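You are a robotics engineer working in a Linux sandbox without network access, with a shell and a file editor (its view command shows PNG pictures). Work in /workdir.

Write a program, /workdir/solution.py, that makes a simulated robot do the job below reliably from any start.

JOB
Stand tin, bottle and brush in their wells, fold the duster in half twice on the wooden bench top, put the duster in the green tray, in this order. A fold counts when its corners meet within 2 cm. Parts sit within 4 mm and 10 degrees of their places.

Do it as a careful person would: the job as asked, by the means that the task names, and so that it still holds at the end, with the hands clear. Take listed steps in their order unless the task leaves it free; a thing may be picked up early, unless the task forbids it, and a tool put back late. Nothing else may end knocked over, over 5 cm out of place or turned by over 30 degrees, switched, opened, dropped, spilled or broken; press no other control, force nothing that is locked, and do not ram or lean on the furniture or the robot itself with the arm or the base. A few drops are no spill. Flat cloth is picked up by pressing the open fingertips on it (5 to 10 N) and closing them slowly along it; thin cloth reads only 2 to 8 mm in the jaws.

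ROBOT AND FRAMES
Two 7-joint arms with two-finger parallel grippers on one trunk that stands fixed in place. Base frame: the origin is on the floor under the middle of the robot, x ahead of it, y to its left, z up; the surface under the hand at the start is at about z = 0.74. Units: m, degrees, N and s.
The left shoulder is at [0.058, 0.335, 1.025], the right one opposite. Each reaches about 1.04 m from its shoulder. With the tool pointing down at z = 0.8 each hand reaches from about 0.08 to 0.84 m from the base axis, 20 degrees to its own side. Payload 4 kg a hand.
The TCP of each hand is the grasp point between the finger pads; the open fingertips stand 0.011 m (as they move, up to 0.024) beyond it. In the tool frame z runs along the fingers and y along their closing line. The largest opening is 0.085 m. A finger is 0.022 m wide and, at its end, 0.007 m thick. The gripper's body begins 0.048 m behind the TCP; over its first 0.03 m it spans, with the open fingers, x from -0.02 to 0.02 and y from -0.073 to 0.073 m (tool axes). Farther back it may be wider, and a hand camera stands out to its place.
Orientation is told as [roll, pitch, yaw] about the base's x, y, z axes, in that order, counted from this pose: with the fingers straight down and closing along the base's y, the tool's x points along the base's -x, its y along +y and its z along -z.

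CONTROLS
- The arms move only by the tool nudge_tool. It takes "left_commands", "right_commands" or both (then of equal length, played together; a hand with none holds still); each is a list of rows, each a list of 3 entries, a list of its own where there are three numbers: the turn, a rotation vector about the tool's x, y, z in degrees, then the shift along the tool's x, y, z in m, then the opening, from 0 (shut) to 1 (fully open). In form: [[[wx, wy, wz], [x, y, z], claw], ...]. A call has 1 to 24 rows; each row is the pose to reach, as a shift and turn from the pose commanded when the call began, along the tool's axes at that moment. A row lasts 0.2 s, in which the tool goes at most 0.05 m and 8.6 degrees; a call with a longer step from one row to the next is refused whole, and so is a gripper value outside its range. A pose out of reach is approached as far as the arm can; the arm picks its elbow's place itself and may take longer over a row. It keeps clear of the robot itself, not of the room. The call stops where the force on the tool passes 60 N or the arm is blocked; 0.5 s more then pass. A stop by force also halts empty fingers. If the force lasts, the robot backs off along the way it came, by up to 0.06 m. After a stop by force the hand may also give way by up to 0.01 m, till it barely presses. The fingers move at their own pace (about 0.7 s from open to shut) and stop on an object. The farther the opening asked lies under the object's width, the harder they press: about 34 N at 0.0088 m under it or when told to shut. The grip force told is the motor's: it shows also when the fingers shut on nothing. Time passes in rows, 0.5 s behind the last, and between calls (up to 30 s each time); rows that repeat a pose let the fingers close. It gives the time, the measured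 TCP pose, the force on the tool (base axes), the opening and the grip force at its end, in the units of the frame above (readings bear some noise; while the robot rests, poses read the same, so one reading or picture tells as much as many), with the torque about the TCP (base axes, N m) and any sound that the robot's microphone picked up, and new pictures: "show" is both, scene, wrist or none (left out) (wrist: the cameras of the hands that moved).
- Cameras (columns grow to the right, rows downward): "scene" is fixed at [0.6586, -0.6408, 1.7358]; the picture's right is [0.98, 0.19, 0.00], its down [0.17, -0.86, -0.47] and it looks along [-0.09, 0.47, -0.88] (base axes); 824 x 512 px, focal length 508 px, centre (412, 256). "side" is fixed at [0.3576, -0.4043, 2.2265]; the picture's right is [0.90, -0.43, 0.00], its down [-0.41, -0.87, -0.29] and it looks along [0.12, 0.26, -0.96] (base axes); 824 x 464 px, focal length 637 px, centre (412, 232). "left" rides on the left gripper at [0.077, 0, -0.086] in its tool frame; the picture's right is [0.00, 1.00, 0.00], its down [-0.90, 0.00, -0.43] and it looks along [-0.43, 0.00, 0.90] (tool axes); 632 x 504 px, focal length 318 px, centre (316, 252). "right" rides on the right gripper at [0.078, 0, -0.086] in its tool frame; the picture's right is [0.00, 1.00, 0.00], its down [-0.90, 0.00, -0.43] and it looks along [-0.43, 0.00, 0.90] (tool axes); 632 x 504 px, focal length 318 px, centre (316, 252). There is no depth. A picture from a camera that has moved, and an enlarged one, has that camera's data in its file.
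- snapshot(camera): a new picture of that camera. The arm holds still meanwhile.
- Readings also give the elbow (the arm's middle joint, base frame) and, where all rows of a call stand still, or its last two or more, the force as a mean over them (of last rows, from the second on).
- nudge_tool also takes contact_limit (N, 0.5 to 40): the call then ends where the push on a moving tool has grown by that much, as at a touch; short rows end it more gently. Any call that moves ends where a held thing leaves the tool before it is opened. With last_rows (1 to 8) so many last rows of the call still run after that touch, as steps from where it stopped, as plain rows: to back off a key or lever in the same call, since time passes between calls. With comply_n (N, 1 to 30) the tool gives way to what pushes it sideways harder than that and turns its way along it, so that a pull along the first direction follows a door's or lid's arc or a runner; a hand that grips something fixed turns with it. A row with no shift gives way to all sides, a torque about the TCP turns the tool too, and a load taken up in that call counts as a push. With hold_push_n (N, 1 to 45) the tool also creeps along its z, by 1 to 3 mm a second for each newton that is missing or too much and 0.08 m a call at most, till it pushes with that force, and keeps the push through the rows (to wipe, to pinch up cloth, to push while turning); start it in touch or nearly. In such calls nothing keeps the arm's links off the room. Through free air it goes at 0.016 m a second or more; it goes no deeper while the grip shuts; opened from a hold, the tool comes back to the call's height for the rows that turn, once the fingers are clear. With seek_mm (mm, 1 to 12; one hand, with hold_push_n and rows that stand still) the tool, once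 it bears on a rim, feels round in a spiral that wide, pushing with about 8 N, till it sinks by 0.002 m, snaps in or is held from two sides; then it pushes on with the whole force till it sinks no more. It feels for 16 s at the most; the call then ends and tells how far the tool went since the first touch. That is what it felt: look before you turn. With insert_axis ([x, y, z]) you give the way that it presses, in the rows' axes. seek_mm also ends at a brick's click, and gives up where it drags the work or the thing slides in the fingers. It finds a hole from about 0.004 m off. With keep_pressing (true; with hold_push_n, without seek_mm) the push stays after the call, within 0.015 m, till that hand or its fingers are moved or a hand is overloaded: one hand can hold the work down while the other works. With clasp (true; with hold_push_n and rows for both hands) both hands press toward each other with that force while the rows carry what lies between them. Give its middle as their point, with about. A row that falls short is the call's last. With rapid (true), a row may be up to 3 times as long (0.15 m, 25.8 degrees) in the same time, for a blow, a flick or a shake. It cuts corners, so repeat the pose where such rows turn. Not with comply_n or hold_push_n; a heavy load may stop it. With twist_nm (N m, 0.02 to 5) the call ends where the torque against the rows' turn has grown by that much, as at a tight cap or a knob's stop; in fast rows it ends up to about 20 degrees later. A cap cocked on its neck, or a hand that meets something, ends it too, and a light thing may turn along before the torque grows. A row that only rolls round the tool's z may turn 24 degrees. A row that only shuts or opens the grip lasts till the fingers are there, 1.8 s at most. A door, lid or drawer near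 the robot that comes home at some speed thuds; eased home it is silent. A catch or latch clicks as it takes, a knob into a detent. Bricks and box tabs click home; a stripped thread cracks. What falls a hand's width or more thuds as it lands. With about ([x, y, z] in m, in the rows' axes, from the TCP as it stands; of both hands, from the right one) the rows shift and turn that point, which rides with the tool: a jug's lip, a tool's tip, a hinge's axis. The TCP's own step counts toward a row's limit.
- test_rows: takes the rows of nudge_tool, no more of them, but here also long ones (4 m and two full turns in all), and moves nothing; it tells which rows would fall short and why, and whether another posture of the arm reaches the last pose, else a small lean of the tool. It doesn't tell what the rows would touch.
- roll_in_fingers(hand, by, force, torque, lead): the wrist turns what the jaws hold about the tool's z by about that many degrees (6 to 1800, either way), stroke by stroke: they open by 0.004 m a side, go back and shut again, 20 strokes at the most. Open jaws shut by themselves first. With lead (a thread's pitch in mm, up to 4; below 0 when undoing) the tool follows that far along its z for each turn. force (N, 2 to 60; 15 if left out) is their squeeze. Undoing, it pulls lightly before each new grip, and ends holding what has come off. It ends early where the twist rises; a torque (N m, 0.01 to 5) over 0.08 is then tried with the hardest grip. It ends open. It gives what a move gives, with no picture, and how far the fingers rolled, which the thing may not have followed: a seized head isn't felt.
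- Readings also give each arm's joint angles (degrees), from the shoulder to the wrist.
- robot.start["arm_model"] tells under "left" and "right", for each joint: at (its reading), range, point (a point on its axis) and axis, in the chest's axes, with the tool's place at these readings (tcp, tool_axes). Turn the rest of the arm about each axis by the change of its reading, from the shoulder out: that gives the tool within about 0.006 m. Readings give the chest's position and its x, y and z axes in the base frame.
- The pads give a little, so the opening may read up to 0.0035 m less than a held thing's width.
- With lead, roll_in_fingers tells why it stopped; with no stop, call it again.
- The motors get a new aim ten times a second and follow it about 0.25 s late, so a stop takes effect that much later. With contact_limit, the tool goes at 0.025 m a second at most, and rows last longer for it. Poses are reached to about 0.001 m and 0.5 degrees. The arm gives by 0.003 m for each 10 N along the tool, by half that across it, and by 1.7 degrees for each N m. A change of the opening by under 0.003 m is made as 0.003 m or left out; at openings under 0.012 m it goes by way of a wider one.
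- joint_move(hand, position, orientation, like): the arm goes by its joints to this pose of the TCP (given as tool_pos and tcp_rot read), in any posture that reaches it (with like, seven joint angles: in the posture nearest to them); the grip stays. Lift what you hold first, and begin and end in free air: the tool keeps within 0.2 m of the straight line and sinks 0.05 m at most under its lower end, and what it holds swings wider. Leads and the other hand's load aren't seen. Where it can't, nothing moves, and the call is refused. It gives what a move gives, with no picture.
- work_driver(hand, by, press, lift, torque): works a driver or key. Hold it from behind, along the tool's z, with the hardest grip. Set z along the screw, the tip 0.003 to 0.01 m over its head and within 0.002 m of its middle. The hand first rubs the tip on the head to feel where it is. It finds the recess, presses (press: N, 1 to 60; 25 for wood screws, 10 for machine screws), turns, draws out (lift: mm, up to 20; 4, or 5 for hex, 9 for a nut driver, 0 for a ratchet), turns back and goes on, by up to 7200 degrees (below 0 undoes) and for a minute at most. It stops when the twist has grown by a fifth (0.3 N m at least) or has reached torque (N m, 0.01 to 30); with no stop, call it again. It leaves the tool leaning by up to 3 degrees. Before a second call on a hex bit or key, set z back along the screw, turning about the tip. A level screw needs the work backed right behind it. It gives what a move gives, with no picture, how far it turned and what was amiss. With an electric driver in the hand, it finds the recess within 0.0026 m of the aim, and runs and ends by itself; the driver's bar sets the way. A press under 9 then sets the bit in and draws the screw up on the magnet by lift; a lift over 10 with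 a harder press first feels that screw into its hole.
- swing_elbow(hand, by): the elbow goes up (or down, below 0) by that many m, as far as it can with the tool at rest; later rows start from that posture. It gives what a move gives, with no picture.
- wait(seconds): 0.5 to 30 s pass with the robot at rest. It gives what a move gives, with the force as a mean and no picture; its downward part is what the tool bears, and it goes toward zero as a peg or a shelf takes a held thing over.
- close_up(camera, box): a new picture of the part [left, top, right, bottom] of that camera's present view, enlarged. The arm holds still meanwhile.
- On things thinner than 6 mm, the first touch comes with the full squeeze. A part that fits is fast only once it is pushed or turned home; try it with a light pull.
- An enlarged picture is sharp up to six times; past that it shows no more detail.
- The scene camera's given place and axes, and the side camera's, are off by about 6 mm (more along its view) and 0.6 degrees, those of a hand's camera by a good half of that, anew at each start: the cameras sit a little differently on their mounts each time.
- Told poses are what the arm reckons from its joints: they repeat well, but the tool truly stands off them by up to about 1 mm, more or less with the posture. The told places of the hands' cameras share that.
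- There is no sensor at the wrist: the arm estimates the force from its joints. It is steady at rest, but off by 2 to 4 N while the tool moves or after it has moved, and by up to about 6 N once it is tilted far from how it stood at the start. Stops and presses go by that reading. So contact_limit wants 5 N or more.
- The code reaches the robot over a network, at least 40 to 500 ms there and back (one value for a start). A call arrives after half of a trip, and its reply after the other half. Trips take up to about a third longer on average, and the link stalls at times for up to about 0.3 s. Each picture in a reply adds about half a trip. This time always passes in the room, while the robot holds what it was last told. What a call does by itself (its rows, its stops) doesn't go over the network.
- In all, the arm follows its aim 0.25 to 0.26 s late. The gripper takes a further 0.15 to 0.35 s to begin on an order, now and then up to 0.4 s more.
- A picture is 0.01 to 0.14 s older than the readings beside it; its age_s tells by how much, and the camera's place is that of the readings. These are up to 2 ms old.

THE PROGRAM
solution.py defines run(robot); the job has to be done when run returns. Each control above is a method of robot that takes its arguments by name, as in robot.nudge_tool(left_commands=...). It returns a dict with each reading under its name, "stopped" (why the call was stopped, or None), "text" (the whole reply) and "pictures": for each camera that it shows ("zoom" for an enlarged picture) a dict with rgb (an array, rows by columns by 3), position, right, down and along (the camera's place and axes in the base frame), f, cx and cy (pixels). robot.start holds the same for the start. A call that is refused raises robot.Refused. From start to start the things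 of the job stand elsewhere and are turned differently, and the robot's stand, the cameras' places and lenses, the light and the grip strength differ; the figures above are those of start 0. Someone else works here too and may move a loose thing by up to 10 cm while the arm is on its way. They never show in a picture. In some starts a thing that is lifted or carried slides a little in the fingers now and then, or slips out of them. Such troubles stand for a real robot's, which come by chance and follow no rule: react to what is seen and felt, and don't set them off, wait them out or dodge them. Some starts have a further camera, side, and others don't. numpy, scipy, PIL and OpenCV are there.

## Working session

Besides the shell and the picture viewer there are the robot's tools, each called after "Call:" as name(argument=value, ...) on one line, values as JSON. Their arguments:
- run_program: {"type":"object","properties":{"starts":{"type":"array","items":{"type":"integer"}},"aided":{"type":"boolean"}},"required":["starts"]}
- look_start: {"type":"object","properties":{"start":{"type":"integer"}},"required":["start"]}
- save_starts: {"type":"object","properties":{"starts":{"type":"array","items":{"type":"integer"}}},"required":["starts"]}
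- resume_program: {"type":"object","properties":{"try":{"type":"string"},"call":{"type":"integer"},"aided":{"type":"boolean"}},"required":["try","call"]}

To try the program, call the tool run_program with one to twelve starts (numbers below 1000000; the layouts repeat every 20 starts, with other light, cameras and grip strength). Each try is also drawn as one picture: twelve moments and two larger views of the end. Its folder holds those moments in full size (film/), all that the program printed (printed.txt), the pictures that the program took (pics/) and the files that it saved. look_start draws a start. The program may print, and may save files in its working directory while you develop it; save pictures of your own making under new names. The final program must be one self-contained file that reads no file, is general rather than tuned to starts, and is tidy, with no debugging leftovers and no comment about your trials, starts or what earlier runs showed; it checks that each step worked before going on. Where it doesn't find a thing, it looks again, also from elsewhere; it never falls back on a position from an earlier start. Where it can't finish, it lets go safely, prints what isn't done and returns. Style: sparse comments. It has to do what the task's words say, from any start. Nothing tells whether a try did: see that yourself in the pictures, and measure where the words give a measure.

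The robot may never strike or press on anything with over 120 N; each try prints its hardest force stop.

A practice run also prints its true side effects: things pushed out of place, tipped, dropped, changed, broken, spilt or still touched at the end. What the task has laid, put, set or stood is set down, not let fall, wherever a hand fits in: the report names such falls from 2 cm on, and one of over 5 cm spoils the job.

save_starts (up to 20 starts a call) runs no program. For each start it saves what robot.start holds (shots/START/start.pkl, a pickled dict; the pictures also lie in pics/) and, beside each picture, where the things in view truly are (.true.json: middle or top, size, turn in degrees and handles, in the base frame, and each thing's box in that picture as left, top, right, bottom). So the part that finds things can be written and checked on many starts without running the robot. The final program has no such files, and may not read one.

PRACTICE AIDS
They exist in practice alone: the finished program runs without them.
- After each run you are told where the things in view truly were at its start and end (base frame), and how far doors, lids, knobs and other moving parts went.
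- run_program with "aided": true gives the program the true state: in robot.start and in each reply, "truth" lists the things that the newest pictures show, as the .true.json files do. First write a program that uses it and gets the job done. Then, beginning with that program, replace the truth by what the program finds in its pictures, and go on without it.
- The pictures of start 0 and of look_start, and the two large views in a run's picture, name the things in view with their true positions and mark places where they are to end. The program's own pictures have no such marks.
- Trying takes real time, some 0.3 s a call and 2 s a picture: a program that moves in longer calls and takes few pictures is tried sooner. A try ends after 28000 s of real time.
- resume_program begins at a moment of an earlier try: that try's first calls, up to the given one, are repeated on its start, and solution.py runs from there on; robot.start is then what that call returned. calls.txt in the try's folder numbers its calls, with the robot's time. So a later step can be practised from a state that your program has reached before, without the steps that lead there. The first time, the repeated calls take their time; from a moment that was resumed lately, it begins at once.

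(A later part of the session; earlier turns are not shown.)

Call:
run_program(starts=[140,153,170,175,176,181,182,183,184,207,208,209], aided=true)

```text
start 140: the program ran to its end; ended at 190 s after 99 calls; force stops 0; side effects: none; picture: runs/025_start140/film.png
truly, at the start (base frame, m): green tray middle [0.648, -0.282, 0.752], turned 2.0 degrees; polish tin middle [0.59, 0.267, 0.758], turned 67.0 degrees; oil bottle middle [0.762, 0.12, 0.789], turned -82.0 degrees; track brush middle [0.734, 0.186, 0.783], turned 8.0 degrees; duster middle [0.59, 0.01, 0.742], its own corners [[0.415, 0.15, 0.741], [0.448, -0.161, 0.741], [0.765, -0.126, 0.742], [0.729, 0.17, 0.741]], 98% lying open; wooden bench top top [0.612, -0.075, 0.74], turned 90.0 degrees; green tray top [0.608, -0.283, 0.744], turned 2.0 degrees; guide block middle [0.595, 0.405, 0.751], turned -90.0 degrees
truly, at the end (base frame, m): green tray middle [0.647, -0.282, 0.752], turned 2.0 degrees; polish tin middle [0.75, -0.341, 0.762], turned 75.0 degrees; oil bottle middle [0.748, -0.268, 0.793], turned -76.0 degrees; track brush middle [0.747, -0.21, 0.787], turned -79.0 degrees; duster middle [0.598, -0.286, 0.748], its own corners [[0.515, -0.222, 0.75], [0.512, -0.226, 0.745], [0.519, -0.212, 0.748], [0.523, -0.212, 0.751]], 27% lying open; wooden bench top top [0.612, -0.075, 0.74], turned 90.0 degrees; green tray top [0.607, -0.283, 0.744], turned 2.0 degrees; dust seal middle [0.49, 0.575, 0.752], turned -90.0 degrees; sash roller middle [0.57, 0.575, 0.758], turned -90.0 degrees; sash roller middle [0.57, 0.49, 0.758], turned -90.0 degrees; roller rail middle [0.455, 0.775, 0.762], turned -90.0 degrees; guide block middle [0.595, 0.405, 0.751],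 turned -90.0 degrees; sash stile middle [0.665, 0.565, 0.8], turned -180.0 degrees; sash stile middle [0.665, 0.48, 0.8], turned -180.0 degrees; guide block middle [0.665, 0.405, 0.751], turned -90.0 degrees; rivet carton middle [0.61, -0.56, 0.748], turned 0.0 degrees
truly, parts that move: brown card box inner wall turns from 90 (shut) to 0 (open) degrees: -0 at the start, -0 to -0 on the way, -0 at the end; brown card box left front ear turns from 90 (shut) to 0 (open) degrees: -0 at the start, -0 to -0 on the way, -0 at the end; brown card box right front ear turns from 90 (shut) to 0 (open) degrees: -0 at the start, -0 to -0 on the way, -0 at the end; brown card box wall top turns from 90 (shut) to 0 (open) degrees: -0 at the start, -0 to -0 on the way, -0 at the end; brown card box front wall turns from 90 (shut) to 0 (open) degrees: -0 at the start, -0 to -0 on the way, -0 at the end; brown card box right side turns from 90 (shut) to 0 (open) degrees: 0 at the start, 0 to 0 on the way, 0 at the end

start 153: the program ran to its end; ended at 112 s after 58 calls; force stops 0; side effects: none; picture: runs/025_start153/film.png
truly, at the start (base frame, m): green tray middle [0.567, -0.299, 0.752], turned 78.0 degrees; polish tin middle [0.674, 0.293, 0.758], turned 12.0 degrees; oil bottle middle [0.547, 0.247, 0.79], turned -115.0 degrees; track brush middle [0.611, 0.325, 0.783], turned -131.0 degrees; duster middle [0.528, 0.087, 0.742], its own corners [[0.355, 0.224, 0.741], [0.388, -0.082, 0.741], [0.701, -0.049, 0.742], [0.669, 0.243, 0.741]], 96% lying open; wooden bench top top [0.562, -0.025, 0.74], turned 90.0 degrees; green tray top [0.559, -0.338, 0.744], turned 78.0 degrees; guide block middle [0.545, 0.455, 0.751], turned -90.0 degrees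; guide block middle [0.615, 0.455, 0.751], turned -90.0 degrees; sash stile middle [0.615, 0.53, 0.8], turned -180.0 degrees; sash roller middle [0.52, 0.54, 0.758], turned -90.0 degrees; sash stile middle [0.615, 0.615, 0.8], turned -180.0 degrees; sash roller middle [0.52, 0.625, 0.758], turned -90.0 degrees; rivet carton middle [0.56, -0.51, 0.748], turned 0.0 degrees; roller carton middle [0.425, -0.51, 0.75], turned 0.0 degrees
truly, at the end (base frame, m): green tray middle [0.566, -0.299, 0.752], turned 79.0 degrees; polish tin middle [0.648, -0.211, 0.762], turned -78.0 degrees; oil bottle middle [0.577, -0.196, 0.793], turned -133.0 degrees; track brush middle [0.519, -0.185, 0.787], turned -131.0 degrees; duster middle [0.528, 0.087, 0.742], its own corners [[0.355, 0.224, 0.741], [0.388, -0.082, 0.741], [0.701, -0.049, 0.742], [0.669, 0.243, 0.741]], 96% lying open; wooden bench top top [0.562, -0.025, 0.74], turned 90.0 degrees; green tray top [0.558, -0.338, 0.744], turned 79.0 degrees; dust seal middle [0.44, 0.625, 0.752], turned -90.0 degrees; sash roller middle [0.52, 0.54, 0.758], turned -90.0 degrees; sash roller middle [0.52, 0.625, 0.758], turned -90.0 degrees; guide block middle [0.545, 0.455, 0.751], turned -90.0 degrees; sash stile middle [0.615, 0.53, 0.8], turned -180.0 degrees; sash stile middle [0.615, 0.615, 0.8], turned -180.0 degrees; roller rail middle [0.405, 0.825, 0.762], turned -90.0 degrees; guide block middle [0.615, 0.455, 0.751], turned -90.0 degrees
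truly, parts that move: brown card box right front ear turns from 90 (shut) to 0 (open) degrees: -0 at the start, -0 to -0 on the way, -0 at the end; brown card box inner wall turns from 90 (shut) to 0 (open) degrees: -0 at the start, -0 to -0 on the way, -0 at the end; brown card box wall top turns from 90 (shut) to 0 (open) degrees: -0 at the start, -0 to -0 on the way, -0 at the end; brown card box front wall turns from 90 (shut) to 0 (open) degrees: -0 at the start, -0 to -0 on the way, -0 at the end; brown card box right side turns from 90 (shut) to 0 (open) degrees: 0 at the start, 0 to 0 on the way, 0 at the end; brown card box left front ear turns from 90 (shut) to 0 (open) degrees: -0 at the start, -0 to -0 on the way, -0 at the end

start 170: the program ran to its end; ended at 213 s after 105 calls; force stops 0; side effects: none; picture: runs/025_start170/film.png
truly, at the start (base frame, m): green tray middle [0.505, -0.244, 0.752], turned -115.0 degrees; polish tin middle [0.597, 0.314, 0.758], turned -12.0 degrees; oil bottle middle [0.414, 0.282, 0.789], turned 178.0 degrees; track brush middle [0.536, 0.379, 0.783], turned -32.0 degrees; duster middle [0.49, 0.11, 0.742], its own corners [[0.315, 0.249, 0.741], [0.348, -0.061, 0.741], [0.665, -0.026, 0.742], [0.63, 0.269, 0.741]], 98% lying open; wooden bench top top [0.511, 0.025, 0.74], turned 90.0 degrees; green tray top [0.522, -0.208, 0.744], turned -115.0 degrees; guide block middle [0.495, 0.505, 0.751], turned -90.0 degrees; guide block middle [0.565, 0.505, 0.751], turned -90.0 degrees; rivet carton middle [0.51, -0.46, 0.748], turned 0.0 degrees; sash stile middle [0.565, 0.58, 0.8], turned -180.0 degrees; roller carton middle [0.375, -0.46, 0.75], turned 0.0 degrees; sash roller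 middle [0.47, 0.59, 0.758], turned -90.0 degrees
truly, at the end (base frame, m): green tray middle [0.508, -0.244, 0.752], turned -114.0 degrees; polish tin middle [0.41, -0.311, 0.762], turned 1.0 degrees; oil bottle middle [0.475, -0.342, 0.793], turned 146.0 degrees; track brush middle [0.53, -0.367, 0.787], turned 43.0 degrees; duster middle [0.523, -0.2, 0.749], its own corners [[0.539, -0.291, 0.745], [0.584, -0.289, 0.747], [0.596, -0.29, 0.751], [0.558, -0.292, 0.745]], 29% lying open; wooden bench top top [0.511, 0.025, 0.74], turned 90.0 degrees; green tray top [0.525, -0.208, 0.744], turned -114.0 degrees; dust seal middle [0.39, 0.675, 0.752], turned -90.0 degrees; sash roller middle [0.47, 0.59, 0.758], turned -90.0 degrees; guide block middle [0.495, 0.505, 0.751], turned -90.0 degrees; sash roller middle [0.47, 0.675, 0.758], turned -90.0 degrees; sash stile middle [0.565, 0.58, 0.8], turned -180.0 degrees; guide block middle [0.565, 0.505, 0.751], turned -90.0 degrees; rivet carton middle [0.51, -0.46, 0.748], turned 0.0 degrees; roller carton middle [0.375, -0.46, 0.75], turned 0.0 degrees
truly, parts that move: brown card box inner wall turns from 90 (shut) to 0 (open) degrees: -0 at the start, -0 to -0 on the way, -0 at the end; brown card box wall top turns from 90 (shut) to 0 (open) degrees: -0 at the start, -0 to -0 on the way, -0 at the end; brown card box right front ear turns from 90 (shut) to 0 (open) degrees: -0 at the start, -0 to -0 on the way, -0 at the end; brown card box front wall turns from 90 (shut) to 0 (open) degrees: -0 at the start, -0 to -0 on the way, -0 at the end; brown card box left front ear turns from 90 (shut) to 0 (open) degrees: -0 at the start, -0 to -0 on the way, -0 at the end; brown card box right side turns from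 90 (shut) to 0 (open) degrees: 0 at the start, 0 to 0 on the way, 0 at the end

start 175: the program ran to its end; ended at 233 s after 110 calls; force stops 0; side effects: none; picture: runs/025_start175/film.png
truly, at the start (base frame, m): green tray middle [0.416, -0.207, 0.752], turned 16.0 degrees; polish tin middle [0.652, 0.248, 0.758], turned -96.0 degrees; oil bottle middle [0.379, 0.351, 0.789], turned 154.0 degrees; track brush middle [0.467, 0.287, 0.783], turned -165.0 degrees; duster middle [0.416, 0.105, 0.742], its own corners [[0.233, 0.234, 0.741], [0.285, -0.075, 0.741], [0.599, -0.02, 0.742], [0.545, 0.273, 0.741]], 98% lying open; wooden bench top top [0.462, 0.025, 0.74], turned 90.0 degrees; green tray top [0.377, -0.218, 0.744], turned 16.0 degrees; guide block middle [0.515, 0.505, 0.751], turned -90.0 degrees; sash stile middle [0.515, 0.58, 0.8], turned -180.0 degrees; guide block middle [0.445, 0.505, 0.751], turned -90.0 degrees; sash roller middle [0.42, 0.59, 0.758], turned -90.0 degrees; sash stile middle [0.515, 0.665, 0.8], turned -180.0 degrees; sash roller middle [0.42, 0.675, 0.758], turned -90.0 degrees
truly, at the end (base frame, m): green tray middle [0.416, -0.207, 0.752], turned 16.0 degrees; polish tin middle [0.532, -0.238, 0.762], turned -138.0 degrees; oil bottle middle [0.512, -0.169, 0.793], turned 159.0 degrees; track brush middle [0.494, -0.111, 0.787], turned -135.0 degrees; duster middle [0.38, -0.218, 0.748], its own corners [[0.279, -0.189, 0.747], [0.293, -0.157, 0.746], [0.294, -0.139, 0.75], [0.286, -0.181, 0.747]], 30% lying open; wooden bench top top [0.462, 0.025, 0.74], turned 90.0 degrees; green tray top [0.377, -0.218, 0.744], turned 16.0 degrees; sash roller middle [0.42, 0.59, 0.758], turned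 -90.0 degrees; sash stile middle [0.515, 0.58, 0.8], turned -180.0 degrees; guide block middle [0.445, 0.505, 0.751], turned -90.0 degrees; dust seal middle [0.34, 0.675, 0.752], turned -90.0 degrees; sash roller middle [0.42, 0.675, 0.758], turned -90.0 degrees; sash stile middle [0.515, 0.665, 0.8], turned -180.0 degrees; guide block middle [0.515, 0.505, 0.751], turned -90.0 degrees; roller rail middle [0.305, 0.875, 0.762], turned -90.0 degrees
truly, parts that move: brown card box right front ear turns from 90 (shut) to 0 (open) degrees: -0 at the start, -0 to -0 on the way, -0 at the end; brown card box inner wall turns from 90 (shut) to 0 (open) degrees: -0 at the start, -0 to -0 on the way, -0 at the end; brown card box wall top turns from 90 (shut) to 0 (open) degrees: -0 at the start, -0 to -0 on the way, -0 at the end; brown card box front wall turns from 90 (shut) to 0 (open) degrees: -0 at the start, -0 to -0 on the way, -0 at the end

start 176: the program ran to its end; ended at 2044 s after 1252 calls; force stops 0; side effects: none; picture: runs/025_start176/film.png
truly, at the start (base frame, m): green tray middle [0.56, -0.395, 0.752], turned -7.0 degrees; polish tin middle [0.482, 0.17, 0.758], turned 33.0 degrees; oil bottle middle [0.736, -0.04, 0.789], turned -109.0 degrees; track brush middle [0.69, 0.156, 0.783], turned -106.0 degrees; duster middle [0.515, -0.06, 0.742], its own corners [[0.331, 0.067, 0.741], [0.386, -0.241, 0.741], [0.699, -0.183, 0.742], [0.643, 0.11, 0.741]], 98% lying open; wooden bench top top [0.562, -0.125, 0.74], turned 90.0 degrees; green tray top [0.521, -0.39, 0.744], turned -7.0 degrees; rivet carton middle [0.56, -0.61, 0.748], turned 0.0 degrees; guide block middle [0.545, 0.355, 0.751], turned -90.0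 degrees; roller carton middle [0.425, -0.61, 0.75], turned 0.0 degrees; guide block middle [0.615, 0.355, 0.751], turned -90.0 degrees; sash stile middle [0.615, 0.43, 0.8], turned -180.0 degrees; sash roller middle [0.52, 0.44, 0.758], turned -90.0 degrees; brown card box inner wall middle [0.515, -0.721, 0.741], turned to -0.0 degrees (shut 90.0, open 0.0); brown card box wall top middle [0.515, -0.75, 0.741], turned to -0.0 degrees (shut 90.0, open 0.0); sash stile middle [0.615, 0.515, 0.8], turned -180.0 degrees
truly, at the end (base frame, m): green tray middle [0.561, -0.395, 0.752], turned -7.0 degrees; polish tin middle [0.656, -0.469, 0.762], turned 30.0 degrees; oil bottle middle [0.663, -0.397, 0.793], turned -108.0 degrees; track brush middle [0.669, -0.337, 0.787], turned 166.0 degrees; duster middle [0.52, -0.387, 0.752], its own corners [[0.444, -0.327, 0.747], [0.465, -0.303, 0.746], [0.477, -0.285, 0.771], [0.445, -0.328, 0.746]], 28% lying open; wooden bench top top [0.562, -0.125, 0.74], turned 90.0 degrees; green tray top [0.521, -0.391, 0.744], turned -7.0 degrees; dust seal middle [0.44, 0.525, 0.752], turned -90.0 degrees; roller rail middle [0.405, 0.725, 0.762], turned -90.0 degrees; sash roller middle [0.52, 0.525, 0.758], turned -90.0 degrees; sash roller middle [0.52, 0.44, 0.758], turned -90.0 degrees; sash stile middle [0.615, 0.515, 0.8], turned -180.0 degrees; sash stile middle [0.615, 0.43, 0.8], turned -180.0 degrees; guide block middle [0.545, 0.355, 0.751], turned -90.0 degrees; roller carton middle [0.425, -0.61, 0.75], turned 0.0 degrees; rivet carton middle [0.56, -0.61, 0.748], turned 0.0 degrees
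truly, parts that move: brown card box inner wall turns from 90 (shut) to 0 (open) degrees: -0 at the start, -0 to -0 on the way, -0 at the end; brown card box wall top turns from 90 (shut) to 0 (open) degrees: -0 at the start, -0 to -0 on the way, -0 at the end; brown card box left front ear turns from 90 (shut) to 0 (open) degrees: -0 at the start, -0 to -0 on the way, -0 at the end

start 181: the program did not end by itself; ended at 22158 s after 12543 calls; force stops 0; side effects: none; picture: runs/025_start181/film.png
truly, at the start (base frame, m): green tray middle [0.468, -0.292, 0.752], turned -12.0 degrees; polish tin middle [0.59, 0.321, 0.758], turned 74.0 degrees; oil bottle middle [0.46, 0.262, 0.789], turned 43.0 degrees; track brush middle [0.657, 0.091, 0.783], turned 143.0 degrees; duster middle [0.44, 0.06, 0.742], its own corners [[0.265, 0.199, 0.741], [0.298, -0.111, 0.741], [0.615, -0.076, 0.742], [0.58, 0.219, 0.741]], 98% lying open; wooden bench top top [0.461, -0.025, 0.74], turned 90.0 degrees; green tray top [0.429, -0.283, 0.744], turned -12.0 degrees; guide block middle [0.515, 0.455, 0.751], turned -90.0 degrees; guide block middle [0.445, 0.455, 0.751], turned -90.0 degrees; sash stile middle [0.515, 0.53, 0.8], turned -180.0 degrees; sash roller middle [0.42, 0.54, 0.758], turned -90.0 degrees; sash stile middle [0.515, 0.615, 0.8], turned -180.0 degrees
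truly, at the end (base frame, m): green tray middle [0.469, -0.292, 0.752], turned -12.0 degrees; polish tin middle [0.556, -0.374, 0.762], turned 82.0 degrees; oil bottle middle [0.571, -0.302, 0.793], turned 43.0 degrees; track brush middle [0.582, -0.244, 0.787], turned 70.0 degrees; duster middle [0.533, 0.086, 0.748], its own corners [[0.494, 0.188, 0.746], [0.492, 0.174, 0.741], [0.505, 0.185, 0.743], [0.509, 0.19, 0.745]], 25% lying open; wooden bench top top [0.461, -0.025, 0.74], turned 90.0 degrees; green tray top [0.43, -0.284, 0.744], turned -12.0 degrees; dust seal middle [0.34, 0.625, 0.752], turned -90.0 degrees; sash roller middle [0.42, 0.54, 0.758], turned -90.0 degrees; sash roller middle [0.42, 0.625, 0.758], turned -90.0 degrees; sash stile middle [0.515, 0.53, 0.8], turned -180.0 degrees; sash stile middle [0.515, 0.615, 0.8], turned -180.0 degrees; guide block middle [0.445, 0.455, 0.751], turned -90.0 degrees; guide block middle [0.515, 0.455, 0.751], turned -90.0 degrees; roller rail middle [0.305, 0.825, 0.762], turned -90.0 degrees
truly, parts that move: brown card box inner wall turns from 90 (shut) to 0 (open) degrees: -0 at the start, -0 to -0 on the way, -0 at the end; brown card box left front ear turns from 90 (shut) to 0 (open) degrees: -0 at the start, -0 to -0 on the way, -0 at the end; brown card box right side turns from 90 (shut) to 0 (open) degrees: 0 at the start, 0 to 0 on the way, 0 at the end; brown card box left side turns from 90 (shut) to 0 (open) degrees: 0 at the start, 0 to 0 on the way, 0 at the end; brown card box right back ear turns from 90 (shut) to 0 (open) degrees: 0 at the start, 0 to 0 on the way, 0 at the end

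start 182: the program ran to its end; ended at 179 s after 88 calls; force stops 0; side effects: none; picture: runs/025_start182/film.png
truly, at the start (base frame, m): green tray middle [0.455, -0.293, 0.752], turned 175.0 degrees; polish tin middle [0.625, 0.127, 0.758], turned 172.0 degrees; oil bottle middle [0.592, 0.285, 0.789], turned 160.0 degrees; track brush middle [0.447, 0.225, 0.783], turned -116.0 degrees; duster middle [0.44, 0.01, 0.742], its own corners [[0.265, 0.149, 0.741], [0.298, -0.161, 0.741], [0.615, -0.126, 0.742], [0.58, 0.169, 0.741]], 98% lying open; wooden bench top top [0.461, -0.075, 0.74], turned 90.0 degrees; green tray top [0.495, -0.297, 0.744], turned 175.0 degrees; guide block middle [0.515, 0.405, 0.751], turned -90.0 degrees; guide block middle [0.445, 0.405, 0.751], turned -90.0 degrees; sash stile middle [0.515, 0.48, 0.8], turned -180.0 degrees; sash roller middle [0.42, 0.49, 0.758], turned -90.0 degrees; sash stile middle [0.515, 0.565, 0.8], turned -180.0 degrees; sash roller middle [0.42, 0.575, 0.758], turned -90.0 degrees
truly, at the end (base frame, m): green tray middle [0.456, -0.293, 0.752], turned 175.0 degrees; polish tin middle [0.361, -0.222, 0.762], turned -147.0 degrees; oil bottle middle [0.354, -0.294, 0.793], turned -166.0 degrees; track brush middle [0.348, -0.353, 0.787], turned -115.0 degrees; duster middle [0.499, -0.303, 0.748], its own corners [[0.418, -0.238, 0.745], [0.445, -0.21, 0.747], [0.454, -0.196, 0.752], [0.428, -0.231, 0.746]], 29% lying open; wooden bench top top [0.461, -0.075, 0.74], turned 90.0 degrees; green tray top [0.496, -0.297, 0.744], turned 175.0 degrees; sash roller middle [0.42, 0.575, 0.758], turned -90.0 degrees; sash roller middle [0.42, 0.49, 0.758], turned -90.0 degrees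; sash stile middle [0.515, 0.565, 0.8], turned -180.0 degrees; sash stile middle [0.515, 0.48, 0.8], turned -180.0 degrees; guide block middle [0.445, 0.405, 0.751], turned -90.0 degrees; roller rail middle [0.305, 0.775, 0.762], turned -90.0 degrees; guide block middle [0.515, 0.405, 0.751], turned -90.0 degrees; rivet carton middle [0.46, -0.56, 0.748], turned 0.0 degrees; roller carton middle [0.325, -0.56, 0.75], turned 0.0 degrees
truly, parts that move: brown card box inner wall turns from 90 (shut) to 0 (open) degrees: -0 at the start, -0 to -0 on the way, -0 at the end; brown card box wall top turns from 90 (shut) to 0 (open) degrees: -0 at the start, -0 to -0 on the way, -0 at the end; brown card box right front ear turns from 90 (shut) to 0 (open) degrees: -0 at the start, -0 to -0 on the way, -0 at the end; brown card box front wall turns from 90 (shut) to 0 (open) degrees: -0 at the start, -0 to -0 on the way, -0 at the end; brown card box left front ear turns from 90 (shut) to 0 (open) degrees: -0 at the start, -0 to -0 on the way, -0 at the end; brown card box left side turns from 90 (shut) to 0 (open) degrees: 0 at the start, 0 to 0 on the way, 0 at the end

start 183: the program ran to its end; ended at 69 s after 30 calls; force stops 0; side effects: none; picture: runs/025_start183/film.png
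truly, at the start (base frame, m): green tray middle [0.577, -0.295, 0.752], turned -12.0 degrees; polish tin middle [0.646, 0.282, 0.758], turned -115.0 degrees; oil bottle middle [0.731, 0.179, 0.789], turned 66.0 degrees; track brush middle [0.555, 0.29, 0.783], turned -34.0 degrees; duster middle [0.511, 0.077, 0.742], its own corners [[0.344, 0.225, 0.741], [0.361, -0.087, 0.741], [0.679, -0.068, 0.742], [0.659, 0.23, 0.741]], 98% lying open; wooden bench top top [0.561, -0.025, 0.74], turned 90.0 degrees; green tray top [0.538, -0.286, 0.744], turned -12.0 degrees; guide block middle [0.545, 0.455, 0.751], turned -90.0 degrees; rivet carton middle [0.56, -0.51, 0.748], turned 0.0 degrees; roller carton middle [0.425, -0.51, 0.75], turned 0.0 degrees; guide block middle [0.615, 0.455, 0.751], turned -90.0 degrees; sash stile middle [0.615, 0.53, 0.8], turned -180.0 degrees; sash roller middle [0.52, 0.54, 0.758], turned -90.0 degrees
truly, at the end (base frame, m): green tray middle [0.578, -0.295, 0.752], turned -12.0 degrees; polish tin middle [0.664, -0.377, 0.762], turned -117.0 degrees; oil bottle middle [0.733, -0.056, 0.757], turned 17.0 degrees; track brush middle [0.555, 0.29, 0.783], turned -34.0 degrees; duster middle [0.511, 0.077, 0.742], its own corners [[0.344, 0.225, 0.741], [0.361, -0.087, 0.741], [0.679, -0.068, 0.742], [0.659, 0.23, 0.741]], 98% lying open; wooden bench top top [0.561, -0.025, 0.74], turned 90.0 degrees; green tray top [0.538, -0.287, 0.744], turned -12.0 degrees; dust seal middle [0.44, 0.625, 0.752], turned -90.0 degrees; sash roller middle [0.52, 0.54, 0.758], turned -90.0 degrees; sash roller middle [0.52, 0.625, 0.758], turned -90.0 degrees; guide block middle [0.545, 0.455, 0.751], turned -90.0 degrees; sash stile middle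 [0.615, 0.53, 0.8], turned -180.0 degrees; sash stile middle [0.615, 0.615, 0.8], turned -180.0 degrees; guide block middle [0.615, 0.455, 0.751], turned -90.0 degrees; rivet carton middle [0.56, -0.51, 0.748], turned 0.0 degrees
truly, parts that move: brown card box inner wall turns from 90 (shut) to 0 (open) degrees: -0 at the start, -0 to -0 on the way, -0 at the end; brown card box wall top turns from 90 (shut) to 0 (open) degrees: -0 at the start, -0 to -0 on the way, -0 at the end; brown card box left front ear turns from 90 (shut) to 0 (open) degrees: -0 at the start, -0 to -0 on the way, -0 at the end; brown card box front wall turns from 90 (shut) to 0 (open) degrees: -0 at the start, -0 to -0 on the way, -0 at the end

start 184: the program ran to its end; ended at 212 s after 99 calls; force stops 0; side effects: none; picture: runs/025_start184/film.png
truly, at the start (base frame, m): green tray middle [0.568, -0.292, 0.752], turned -13.0 degrees; polish tin middle [0.636, 0.297, 0.758], turned 44.0 degrees; oil bottle middle [0.748, 0.117, 0.789], turned 124.0 degrees; track brush middle [0.395, 0.236, 0.783], turned -50.0 degrees; duster middle [0.54, 0.06, 0.742], its own corners [[0.365, 0.199, 0.741], [0.398, -0.111, 0.741], [0.715, -0.076, 0.742], [0.679, 0.22, 0.741]], 98% lying open; wooden bench top top [0.562, -0.025, 0.74], turned 90.0 degrees; green tray top [0.529, -0.283, 0.744], turned -13.0 degrees; guide block middle [0.545, 0.455, 0.751], turned -90.0 degrees; guide block middle [0.615, 0.455, 0.751], turned -90.0 degrees; sash stile middle [0.615, 0.53, 0.8], turned -180.0 degrees; sash roller middle [0.52, 0.54, 0.758], turned -90.0 degrees
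truly, at the end (base frame, m): green tray middle [0.568, -0.293, 0.752], turned -12.0 degrees; polish tin middle [0.654, -0.376, 0.762], turned 44.0 degrees; oil bottle middle [0.669, -0.306, 0.793], turned 123.0 degrees; track brush middle [0.683, -0.247, 0.787], turned -52.0 degrees; duster middle [0.531, -0.292, 0.754], its own corners [[0.503, -0.206, 0.751], [0.493, -0.204, 0.747], [0.527, -0.185, 0.75], [0.505, -0.206, 0.75]], 23% lying open; wooden bench top top [0.562, -0.025, 0.74], turned 90.0 degrees; green tray top [0.529, -0.284, 0.744], turned -12.0 degrees; sash roller middle [0.52, 0.54, 0.758], turned -90.0 degrees; guide block middle [0.545, 0.455, 0.751], turned -90.0 degrees; sash stile middle [0.615, 0.53, 0.8], turned -180.0 degrees; sash stile middle [0.615, 0.615, 0.8], turned -180.0 degrees; guide block middle [0.615, 0.455, 0.751], turned -90.0 degrees; roller carton middle [0.425, -0.51, 0.75], turned 0.0 degrees; rivet carton middle [0.56, -0.51, 0.748], turned 0.0 degrees
truly, parts that move: brown card box inner wall turns from 90 (shut) to 0 (open) degrees: -0 at the start, -0 to -0 on the way, -0 at the end; brown card box left front ear turns from 90 (shut) to 0 (open) degrees: -0 at the start, -0 to -0 on the way, -0 at the end; brown card box wall top turns from 90 (shut) to 0 (open) degrees: -0 at the start, -0 to -0 on the way, -0 at the end; brown card box front wall turns from 90 (shut) to 0 (open) degrees: -0 at the start, -0 to -0 on the way, -0 at the end

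start 207: the program did not end by itself; ended at 24146 s after 9125 calls; force stops 0; side effects: none; picture: runs/025_start207/film.png
truly, at the start (base frame, m): green tray middle [0.504, -0.207, 0.752], turned 28.0 degrees; polish tin middle [0.669, 0.391, 0.758], turned -16.0 degrees; oil bottle middle [0.511, 0.344, 0.789], turned 26.0 degrees; track brush middle [0.587, 0.393, 0.783], turned -108.0 degrees; duster middle [0.49, 0.16, 0.742], its own corners [[0.315, 0.299, 0.741], [0.348, -0.011, 0.741], [0.665, 0.024, 0.742], [0.63, 0.319, 0.741]], 98% lying open; wooden bench top top [0.511, 0.075, 0.74], turned 90.0 degrees; green tray top [0.469, -0.226, 0.744], turned 28.0 degrees; guide block middle [0.495, 0.555, 0.751], turned -90.0 degrees; guide block middle [0.565, 0.555, 0.751], turned -90.0 degrees; sash stile middle [0.565, 0.63, 0.8], turned -180.0 degrees; sash roller middle [0.47, 0.64, 0.758], turned -90.0 degrees; sash stile middle [0.565, 0.715, 0.8], turned -180.0 degrees; sash roller middle [0.47, 0.725, 0.758], turned -90.0 degrees; dust seal middle [0.39, 0.725, 0.752], turned -90.0 degrees; rivet carton middle [0.51, -0.41, 0.748], turned 0.0 degrees; roller carton middle [0.375, -0.41, 0.75], turned 0.0 degrees
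truly, at the end (base frame, m): green tray middle [0.504, -0.208, 0.752], turned 28.0 degrees; polish tin middle [0.623, -0.215, 0.762], turned -15.0 degrees; oil bottle middle [0.589, -0.15, 0.793], turned 29.0 degrees; track brush middle [0.561, -0.098, 0.787], turned -146.0 degrees; duster middle [0.565, 0.146, 0.749], its own corners [[0.535, 0.252, 0.746], [0.529, 0.235, 0.741], [0.533, 0.24, 0.742], [0.536, 0.248, 0.744]], 25% lying open; wooden bench top top [0.511, 0.075, 0.74], turned 90.0 degrees; green tray top [0.469, -0.227, 0.744], turned 28.0 degrees; brown card box right front ear middle [0.352, -0.581, 0.741], turned to -0.0 degrees (shut 90.0, open 0.0); roller carton middle [0.375, -0.41, 0.75], turned 0.0 degrees; brown card box wall top middle [0.465, -0.55, 0.741], turned to -0.0 degrees (shut 90.0, open 0.0); brown card box front wall middle [0.465, -0.58, 0.741], turned to -0.0 degrees (shut 90.0, open 0.0); brown card box inner wall middle [0.465, -0.521, 0.741], turned to -0.0 degrees (shut 90.0, open 0.0); brown card box right side middle [0.352, -0.698, 0.741], turned to 0.0 degrees (shut 90.0, open 0.0); brown card box middle [0.465, -0.698, 0.741], turned 180.0 degrees; rivet carton middle [0.51, -0.41, 0.748], turned 0.0 degrees; brown card box right back ear middle [0.352, -0.816, 0.741], turned to 0.0 degrees (shut 90.0, open 0.0)
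truly, parts that move: brown card box right front ear turns from 90 (shut) to 0 (open) degrees: -0 at the start, -0 to -0 on the way, -0 at the end; brown card box wall top turns from 90 (shut) to 0 (open) degrees: -0 at the start, -0 to -0 on the way, -0 at the end; brown card box front wall turns from 90 (shut) to 0 (open) degrees: -0 at the start, -0 to -0 on the way, -0 at the end; brown card box inner wall turns from 90 (shut) to 0 (open) degrees: -0 at the start, -0 to -0 on the way, -0 at the end; brown card box right side turns from 90 (shut) to 0 (open) degrees: 0 at the start, 0 to 0 on the way, 0 at the end; brown card box left front ear turns from 90 (shut) to 0 (open) degrees: -0 at the start, -0 to -0 on the way, -0 at the end; brown card box right back ear turns from 90 (shut) to 0 (open) degrees: 0 at the start, 0 to 0 on the way, 0 at the end

start 208: the program ran to its end; ended at 187 s after 90 calls; force stops 0; side effects: none; picture: runs/025_start208/film.png
truly, at the start (base frame, m): green tray middle [0.442, -0.254, 0.752], turned 33.0 degrees; polish tin middle [0.623, 0.298, 0.758], turned -136.0 degrees; oil bottle middle [0.293, 0.291, 0.789], turned 13.0 degrees; track brush middle [0.432, 0.289, 0.783], turned -174.0 degrees; duster middle [0.44, 0.11, 0.742], its own corners [[0.265, 0.249, 0.741], [0.298, -0.061, 0.741], [0.615, -0.026, 0.742], [0.579, 0.27, 0.741]], 98% lying open; wooden bench top top [0.461, 0.025, 0.74], turned 90.0 degrees; green tray top [0.408, -0.276, 0.744], turned 33.0 degrees; guide block middle [0.445, 0.505, 0.751], turned -90.0 degrees; guide block middle [0.515, 0.505, 0.751], turned -90.0 degrees; sash stile middle [0.515, 0.58, 0.8], turned -180.0 degrees; rivet carton middle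 [0.46, -0.46, 0.748], turned 0.0 degrees; sash roller middle [0.42, 0.59, 0.758], turned -90.0 degrees
truly, at the end (base frame, m): green tray middle [0.442, -0.263, 0.752], turned 33.0 degrees; polish tin middle [0.562, -0.259, 0.762], turned -136.0 degrees; oil bottle middle [0.522, -0.198, 0.793], turned 21.0 degrees; track brush middle [0.489, -0.148, 0.787], turned -129.0 degrees; duster middle [0.404, -0.28, 0.748], its own corners [[0.375, -0.37, 0.745], [0.376, -0.387, 0.745], [0.397, -0.4, 0.745], [0.385, -0.371, 0.745]], 29% lying open; wooden bench top top [0.461, 0.025, 0.74], turned 90.0 degrees; green tray top [0.409, -0.285, 0.744], turned 33.0 degrees; sash roller middle [0.42, 0.59, 0.758], turned -90.0 degrees; sash stile middle [0.515, 0.58, 0.8], turned -180.0 degrees; guide block middle [0.445, 0.505, 0.751], turned -90.0 degrees; dust seal middle [0.34, 0.675, 0.752], turned -90.0 degrees; sash roller middle [0.42, 0.675, 0.758], turned -90.0 degrees; sash stile middle [0.515, 0.665, 0.8], turned -180.0 degrees; guide block middle [0.515, 0.505, 0.751], turned -90.0 degrees; roller carton middle [0.325, -0.46, 0.75], turned 0.0 degrees; rivet carton middle [0.46, -0.46, 0.748], turned 0.0 degrees
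truly, parts that move: brown card box right front ear turns from 90 (shut) to 0 (open) degrees: -0 at the start, -0 to -0 on the way, -0 at the end; brown card box inner wall turns from 90 (shut) to 0 (open) degrees: -0 at the start, -0 to -0 on the way, -0 at the end; brown card box front wall turns from 90 (shut) to 0 (open) degrees: -0 at the start, -0 to -0 on the way, -0 at the end; brown card box right side turns from 90 (shut) to 0 (open) degrees: 0 at the start, 0 to 0 on the way, 0 at the end; brown card box left front ear turns from 90 (shut) to 0 (open) degrees: -0 at the start, -0 to -0 on the way, -0 at the end; brown card box left side turns from 90 (shut) to 0 (open) degrees: 0 at the start, 0 to 0 on the way, 0 at the end

start 209: the program ran to its end; ended at 212 s after 106 calls; force stops 0; side effects: none; picture: runs/025_start209/film.png
truly, at the start (base frame, m): green tray middle [0.503, -0.374, 0.752], turned 17.0 degrees; polish tin middle [0.578, 0.279, 0.758], turned -29.0 degrees; oil bottle middle [0.584, 0.155, 0.789], turned -88.0 degrees; track brush middle [0.673, 0.169, 0.783], turned -168.0 degrees; duster middle [0.49, -0.04, 0.742], its own corners [[0.315, 0.099, 0.741], [0.348, -0.211, 0.741], [0.665, -0.176, 0.742], [0.629, 0.12, 0.741]], 98% lying open; wooden bench top top [0.512, -0.125, 0.74], turned 90.0 degrees; green tray top [0.465, -0.386, 0.744], turned 17.0 degrees; guide block middle [0.495, 0.355, 0.751], turned -90.0 degrees; guide block middle [0.565, 0.355, 0.751], turned -90.0 degrees; sash stile middle [0.565, 0.43, 0.8], turned -180.0 degrees; roller carton middle [0.375, -0.61, 0.75], turned 0.0 degrees; rivet carton middle [0.51, -0.61, 0.748], turned 0.0 degrees
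truly, at the end (base frame, m): green tray middle [0.503, -0.376, 0.752], turned 17.0 degrees; polish tin middle [0.619, -0.405, 0.762], turned -48.0 degrees; oil bottle middle [0.598, -0.337, 0.793], turned -87.0 degrees; track brush middle [0.579, -0.28, 0.787], turned 118.0 degrees; duster middle [0.473, -0.385, 0.751], its own corners [[0.425, -0.465, 0.745], [0.442, -0.493, 0.751], [0.455, -0.494, 0.762], [0.44, -0.474, 0.745]], 29% lying open; wooden bench top top [0.512, -0.125, 0.74], turned 90.0 degrees; green tray top [0.464, -0.387, 0.744], turned 17.0 degrees; dust seal middle [0.39, 0.525, 0.752], turned -90.0 degrees; sash roller middle [0.47, 0.525, 0.758], turned -90.0 degrees; roller rail middle [0.355, 0.725, 0.762], turned -90.0 degrees; sash roller middle [0.47, 0.44, 0.758], turned -90.0 degrees; sash stile middle [0.565, 0.515, 0.8], turned -180.0 degrees; sash stile middle [0.565, 0.43, 0.8], turned -180.0 degrees; guide block middle [0.495, 0.355, 0.751], turned -90.0 degrees; guide block middle [0.565, 0.355, 0.751], turned -90.0 degrees; corner peg middle [0.425, 0.91, 0.765], turned -83.0 degrees
truly, parts that move: brown card box inner wall turns from 90 (shut) to 0 (open) degrees: -0 at the start, -0 to -0 on the way, -0 at the end; brown card box right front ear turns from 90 (shut) to 0 (open) degrees: -0 at the start, -0 to -0 on the way, -0 at the end; brown card box wall top turns from 90 (shut) to 0 (open) degrees: -0 at the start, -0 to -0 on the way, -0 at the end; brown card box front wall turns from 90 (shut) to 0 (open) degrees: -0 at the start, -0 to -0 on the way, -0 at the end; brown card box left front ear turns from 90 (shut) to 0 (open) degrees: -0 at the start, -0 to -0 on the way, -0 at the end; brown card box right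 side turns from 90 (shut) to 0 (open) degrees: 0 at the start, 0 to 0 on the way, 0 at the end
```

```bash
df -h /workdir /tmp; cd /workdir; du -sh runs/* 2>/dev/null | sort -h | tail -8; ls
```

```text
Filesystem      Size  Used Avail Use% Mounted on
/dev/vda        252G   13G   69G  16% /
/dev/vda        252G   13G   69G  16% /
29M	runs/025_start209
31M	runs/025_start140
32M	runs/025_start175
39M	runs/019_start165
39M	runs/020_start165
571M	runs/025_start176
4.0G	runs/025_start207
5.0G	runs/025_start181
__pycache__
bundle.pkl
dev
ds.py
dump.py
lay.py
ld.py
lg.sh
mk.sh
mkres.py
mont.py
mounts.pkl
pad0.pkl
pics
rep.sh
rr.sh
runs
shots
show.sh
solution.py
start0
t1.py
t10.py
t11.py
t12.py
t13.py
t14.py
t15.py
t16.py
t2.py
t3.py
t4.py
t5.py
t6.py
t7.py
t8.py
t9.py
tools.py
v
```

```bash
cd /workdir; for s in 176 181 207; do d=runs/025_start$s; ls $d | head -20; ls $d | wc -l; ls $d/pics | wc -l; done; cat dev/m.py
```

```text
calls.txt
film
film.png
log.txt
look001.pkl
look002.pkl
look003.pkl
look004.pkl
look005.pkl
look006.pkl
look007.pkl
look008.pkl
look009.pkl
look010.pkl
look011.pkl
look012.pkl
look013.pkl
look014.pkl
look015.pkl
look016.pkl
607
1208
calls.txt
film
film.png
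log.txt
look001.pkl
look002.pkl
look003.pkl
look004.pkl
look005.pkl
look006.pkl
look007.pkl
look008.pkl
look009.pkl
look010.pkl
look011.pkl
look012.pkl
look013.pkl
look014.pkl
look015.pkl
look016.pkl
6259
12512
calls.txt
film
film.png
log.txt
look001.pkl
look002.pkl
look003.pkl
look004.pkl
look005.pkl
look006.pkl
look007.pkl
look008.pkl
look009.pkl
look010.pkl
look011.pkl
look012.pkl
look013.pkl
look014.pkl
look015.pkl
look016.pkl
4550
9094
from functools import cached_property
from itertools import product

import cv2
import numpy as np
from scipy.ndimage import binary_fill_holes, binary_opening, label
from scipy.optimize import least_squares, minimize
from scipy.spatial.transform import Rotation

X, Y, Z = np.eye(3)
DOWN = np.diag([-1.0, 1.0, -1.0])
HANDS = ('left', 'right')
SIGN = {'left': 1, 'right': -1}
JAWS = 0.085
BENCH = 0.74
SIDE = 0.315
SAFE = 0.89
HOVER = 0.1
TOP_SIZE = np.array([0.472, 0.848])


def unit(v):
    v = np.asarray(v, float)
    return v / np.linalg.norm(v)


def heading(degrees):
    return np.array([np.cos(np.radians(degrees)), np.sin(np.radians(degrees)), 0.0])


def bearing(v):
    return float(np.degrees(np.arctan2(v[1], v[0])))


def wrap(degrees, period=360):
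    return (degrees + period / 2) % period - period / 2


def at(p, z):
    return np.array([p[0], p[1], z], float)


def spin(rotvec):
    return Rotation.from_rotvec(rotvec, degrees=True).as_matrix()


def azimuth(hand, p):
    return bearing(np.asarray(p) - [0.06, 0.33 * SIGN[hand], 0])


class Pose:
    """A hand's place, its yaw, the lean of its fingers (degrees, toward a level direction) and its opening."""
    FIELDS = ('p', 'yaw', 'lean', 'gap')

    def __init__(self, p, yaw, lean=(0, 0, 0), gap=JAWS):
        self.p, self.yaw, self.lean, self.gap = np.array(p, float), yaw, np.array(lean, float), gap

    def but(self, **changes):
        return Pose(**{**{k: getattr(self, k) for k in self.FIELDS}, **changes})

    def moved(self, shift):
        return self.but(p=self.p + shift)

    def backed(self, distance):
        return self.moved(-distance * self.axes[:, 2])

    def toward(self, other, t):
        return Pose(*(getattr(self, k) * (1 - t) + getattr(other, k) * t for k in self.FIELDS))

    @cached_property
    def axes(self):
        return spin(np.cross(self.lean, Z)) @ spin(Z * self.yaw) @ DOWN


class Arms:
    def __init__(self, robot):
        self.robot = robot
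        self.state = dict(robot.start)
        self.gap = {h: JAWS if self.state[h + '_gripper_force'] < 5 else 0.0 for h in HANDS}

    def call(self, name, **arguments):
        reply = getattr(self.robot, name)(**arguments)
        self.state.update(reply)
        return reply

    def width(self, hand):
        return self.state[hand + '_width']

    def pose(self, hand):
        p = np.array(self.state[hand + '_tool_pos'])
        axes = Rotation.from_euler('xyz', self.state[hand + '_tcp_rot'], degrees=True).as_matrix() @ DOWN
        level = at(axes[:, 2], 0)
        size = np.linalg.norm(level)
        lean = level / max(size, 1e-9) * np.degrees(np.arctan2(size, -axes[2, 2]))
        yaw = bearing(-(spin(np.cross(lean, Z)).T @ axes)[:, 0])
        rough = azimuth(hand, p) + SIGN[hand] * (180 - self.state[hand + '_joint angles'][6])
        return Pose(p, rough + wrap(yaw - rough), lean, self.gap[hand])

    def is_at(self, hand, pose):
        now = self.pose(hand)
        return np.linalg.norm(now.p - pose.p) < 0.01 and np.linalg.norm(now.axes - pose.axes) < 0.1

    def trace(self, start, poses, step=0.045, turn=8.0):
        rows = []
        for end in poses:
            angle = abs(end.yaw - start.yaw) + np.linalg.norm(end.lean - start.lean)
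            count = max(1, int(np.ceil(max(np.linalg.norm(end.p - start.p) / step, angle / turn))))
            rows += [start.toward(end, (i + 1) / count) for i in range(count)]
            start = end
        return rows

    def commands(self, hand, rows):
        now = self.pose(hand)
        back = now.axes.T
        return [[Rotation.from_matrix(back @ row.axes).as_rotvec(degrees=True).tolist(),
                 (back @ (row.p - now.p)).tolist(), float(np.clip(row.gap / JAWS, 0, 1))] for row in rows]

    def play(self, tracks, **options):
        count = max(map(len, tracks.values()))
        tracks = {h: rows + rows[-1:] * (count - len(rows)) for h, rows in tracks.items()}
        for first in range(0, count, 24):
            part = {h: rows[first:first + 24] for h, rows in tracks.items()}
            commands = {h + '_commands': self.commands(h, rows) for h, rows in part.items()}
            self.gap.update({h: rows[-1].gap for h, rows in part.items()})
            stopped = self.call('nudge_tool', **commands, **options)['stopped']
            if stopped:
                return stopped
        return None

    def move(self, hand, *poses, step=0.045, turn=8.0, **options):
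        return self.play({hand: self.trace(self.pose(hand), poses, step, turn)}, **options)

    def move_both(self, *pairs, step=0.045):
        tracks = {h: [] for h in HANDS}
        last = {h: self.pose(h) for h in HANDS}
        for pair in pairs:
            count = max(len(self.trace(last[h], [pair[h]], step)) for h in HANDS)
            for h in HANDS:
                tracks[h] += [last[h].toward(pair[h], (i + 1) / count) for i in range(count)]
            last = pair
        return self.play(tracks)

    def snap(self, camera):
        return self.call('snapshot', camera=camera)['pictures'][camera]
```

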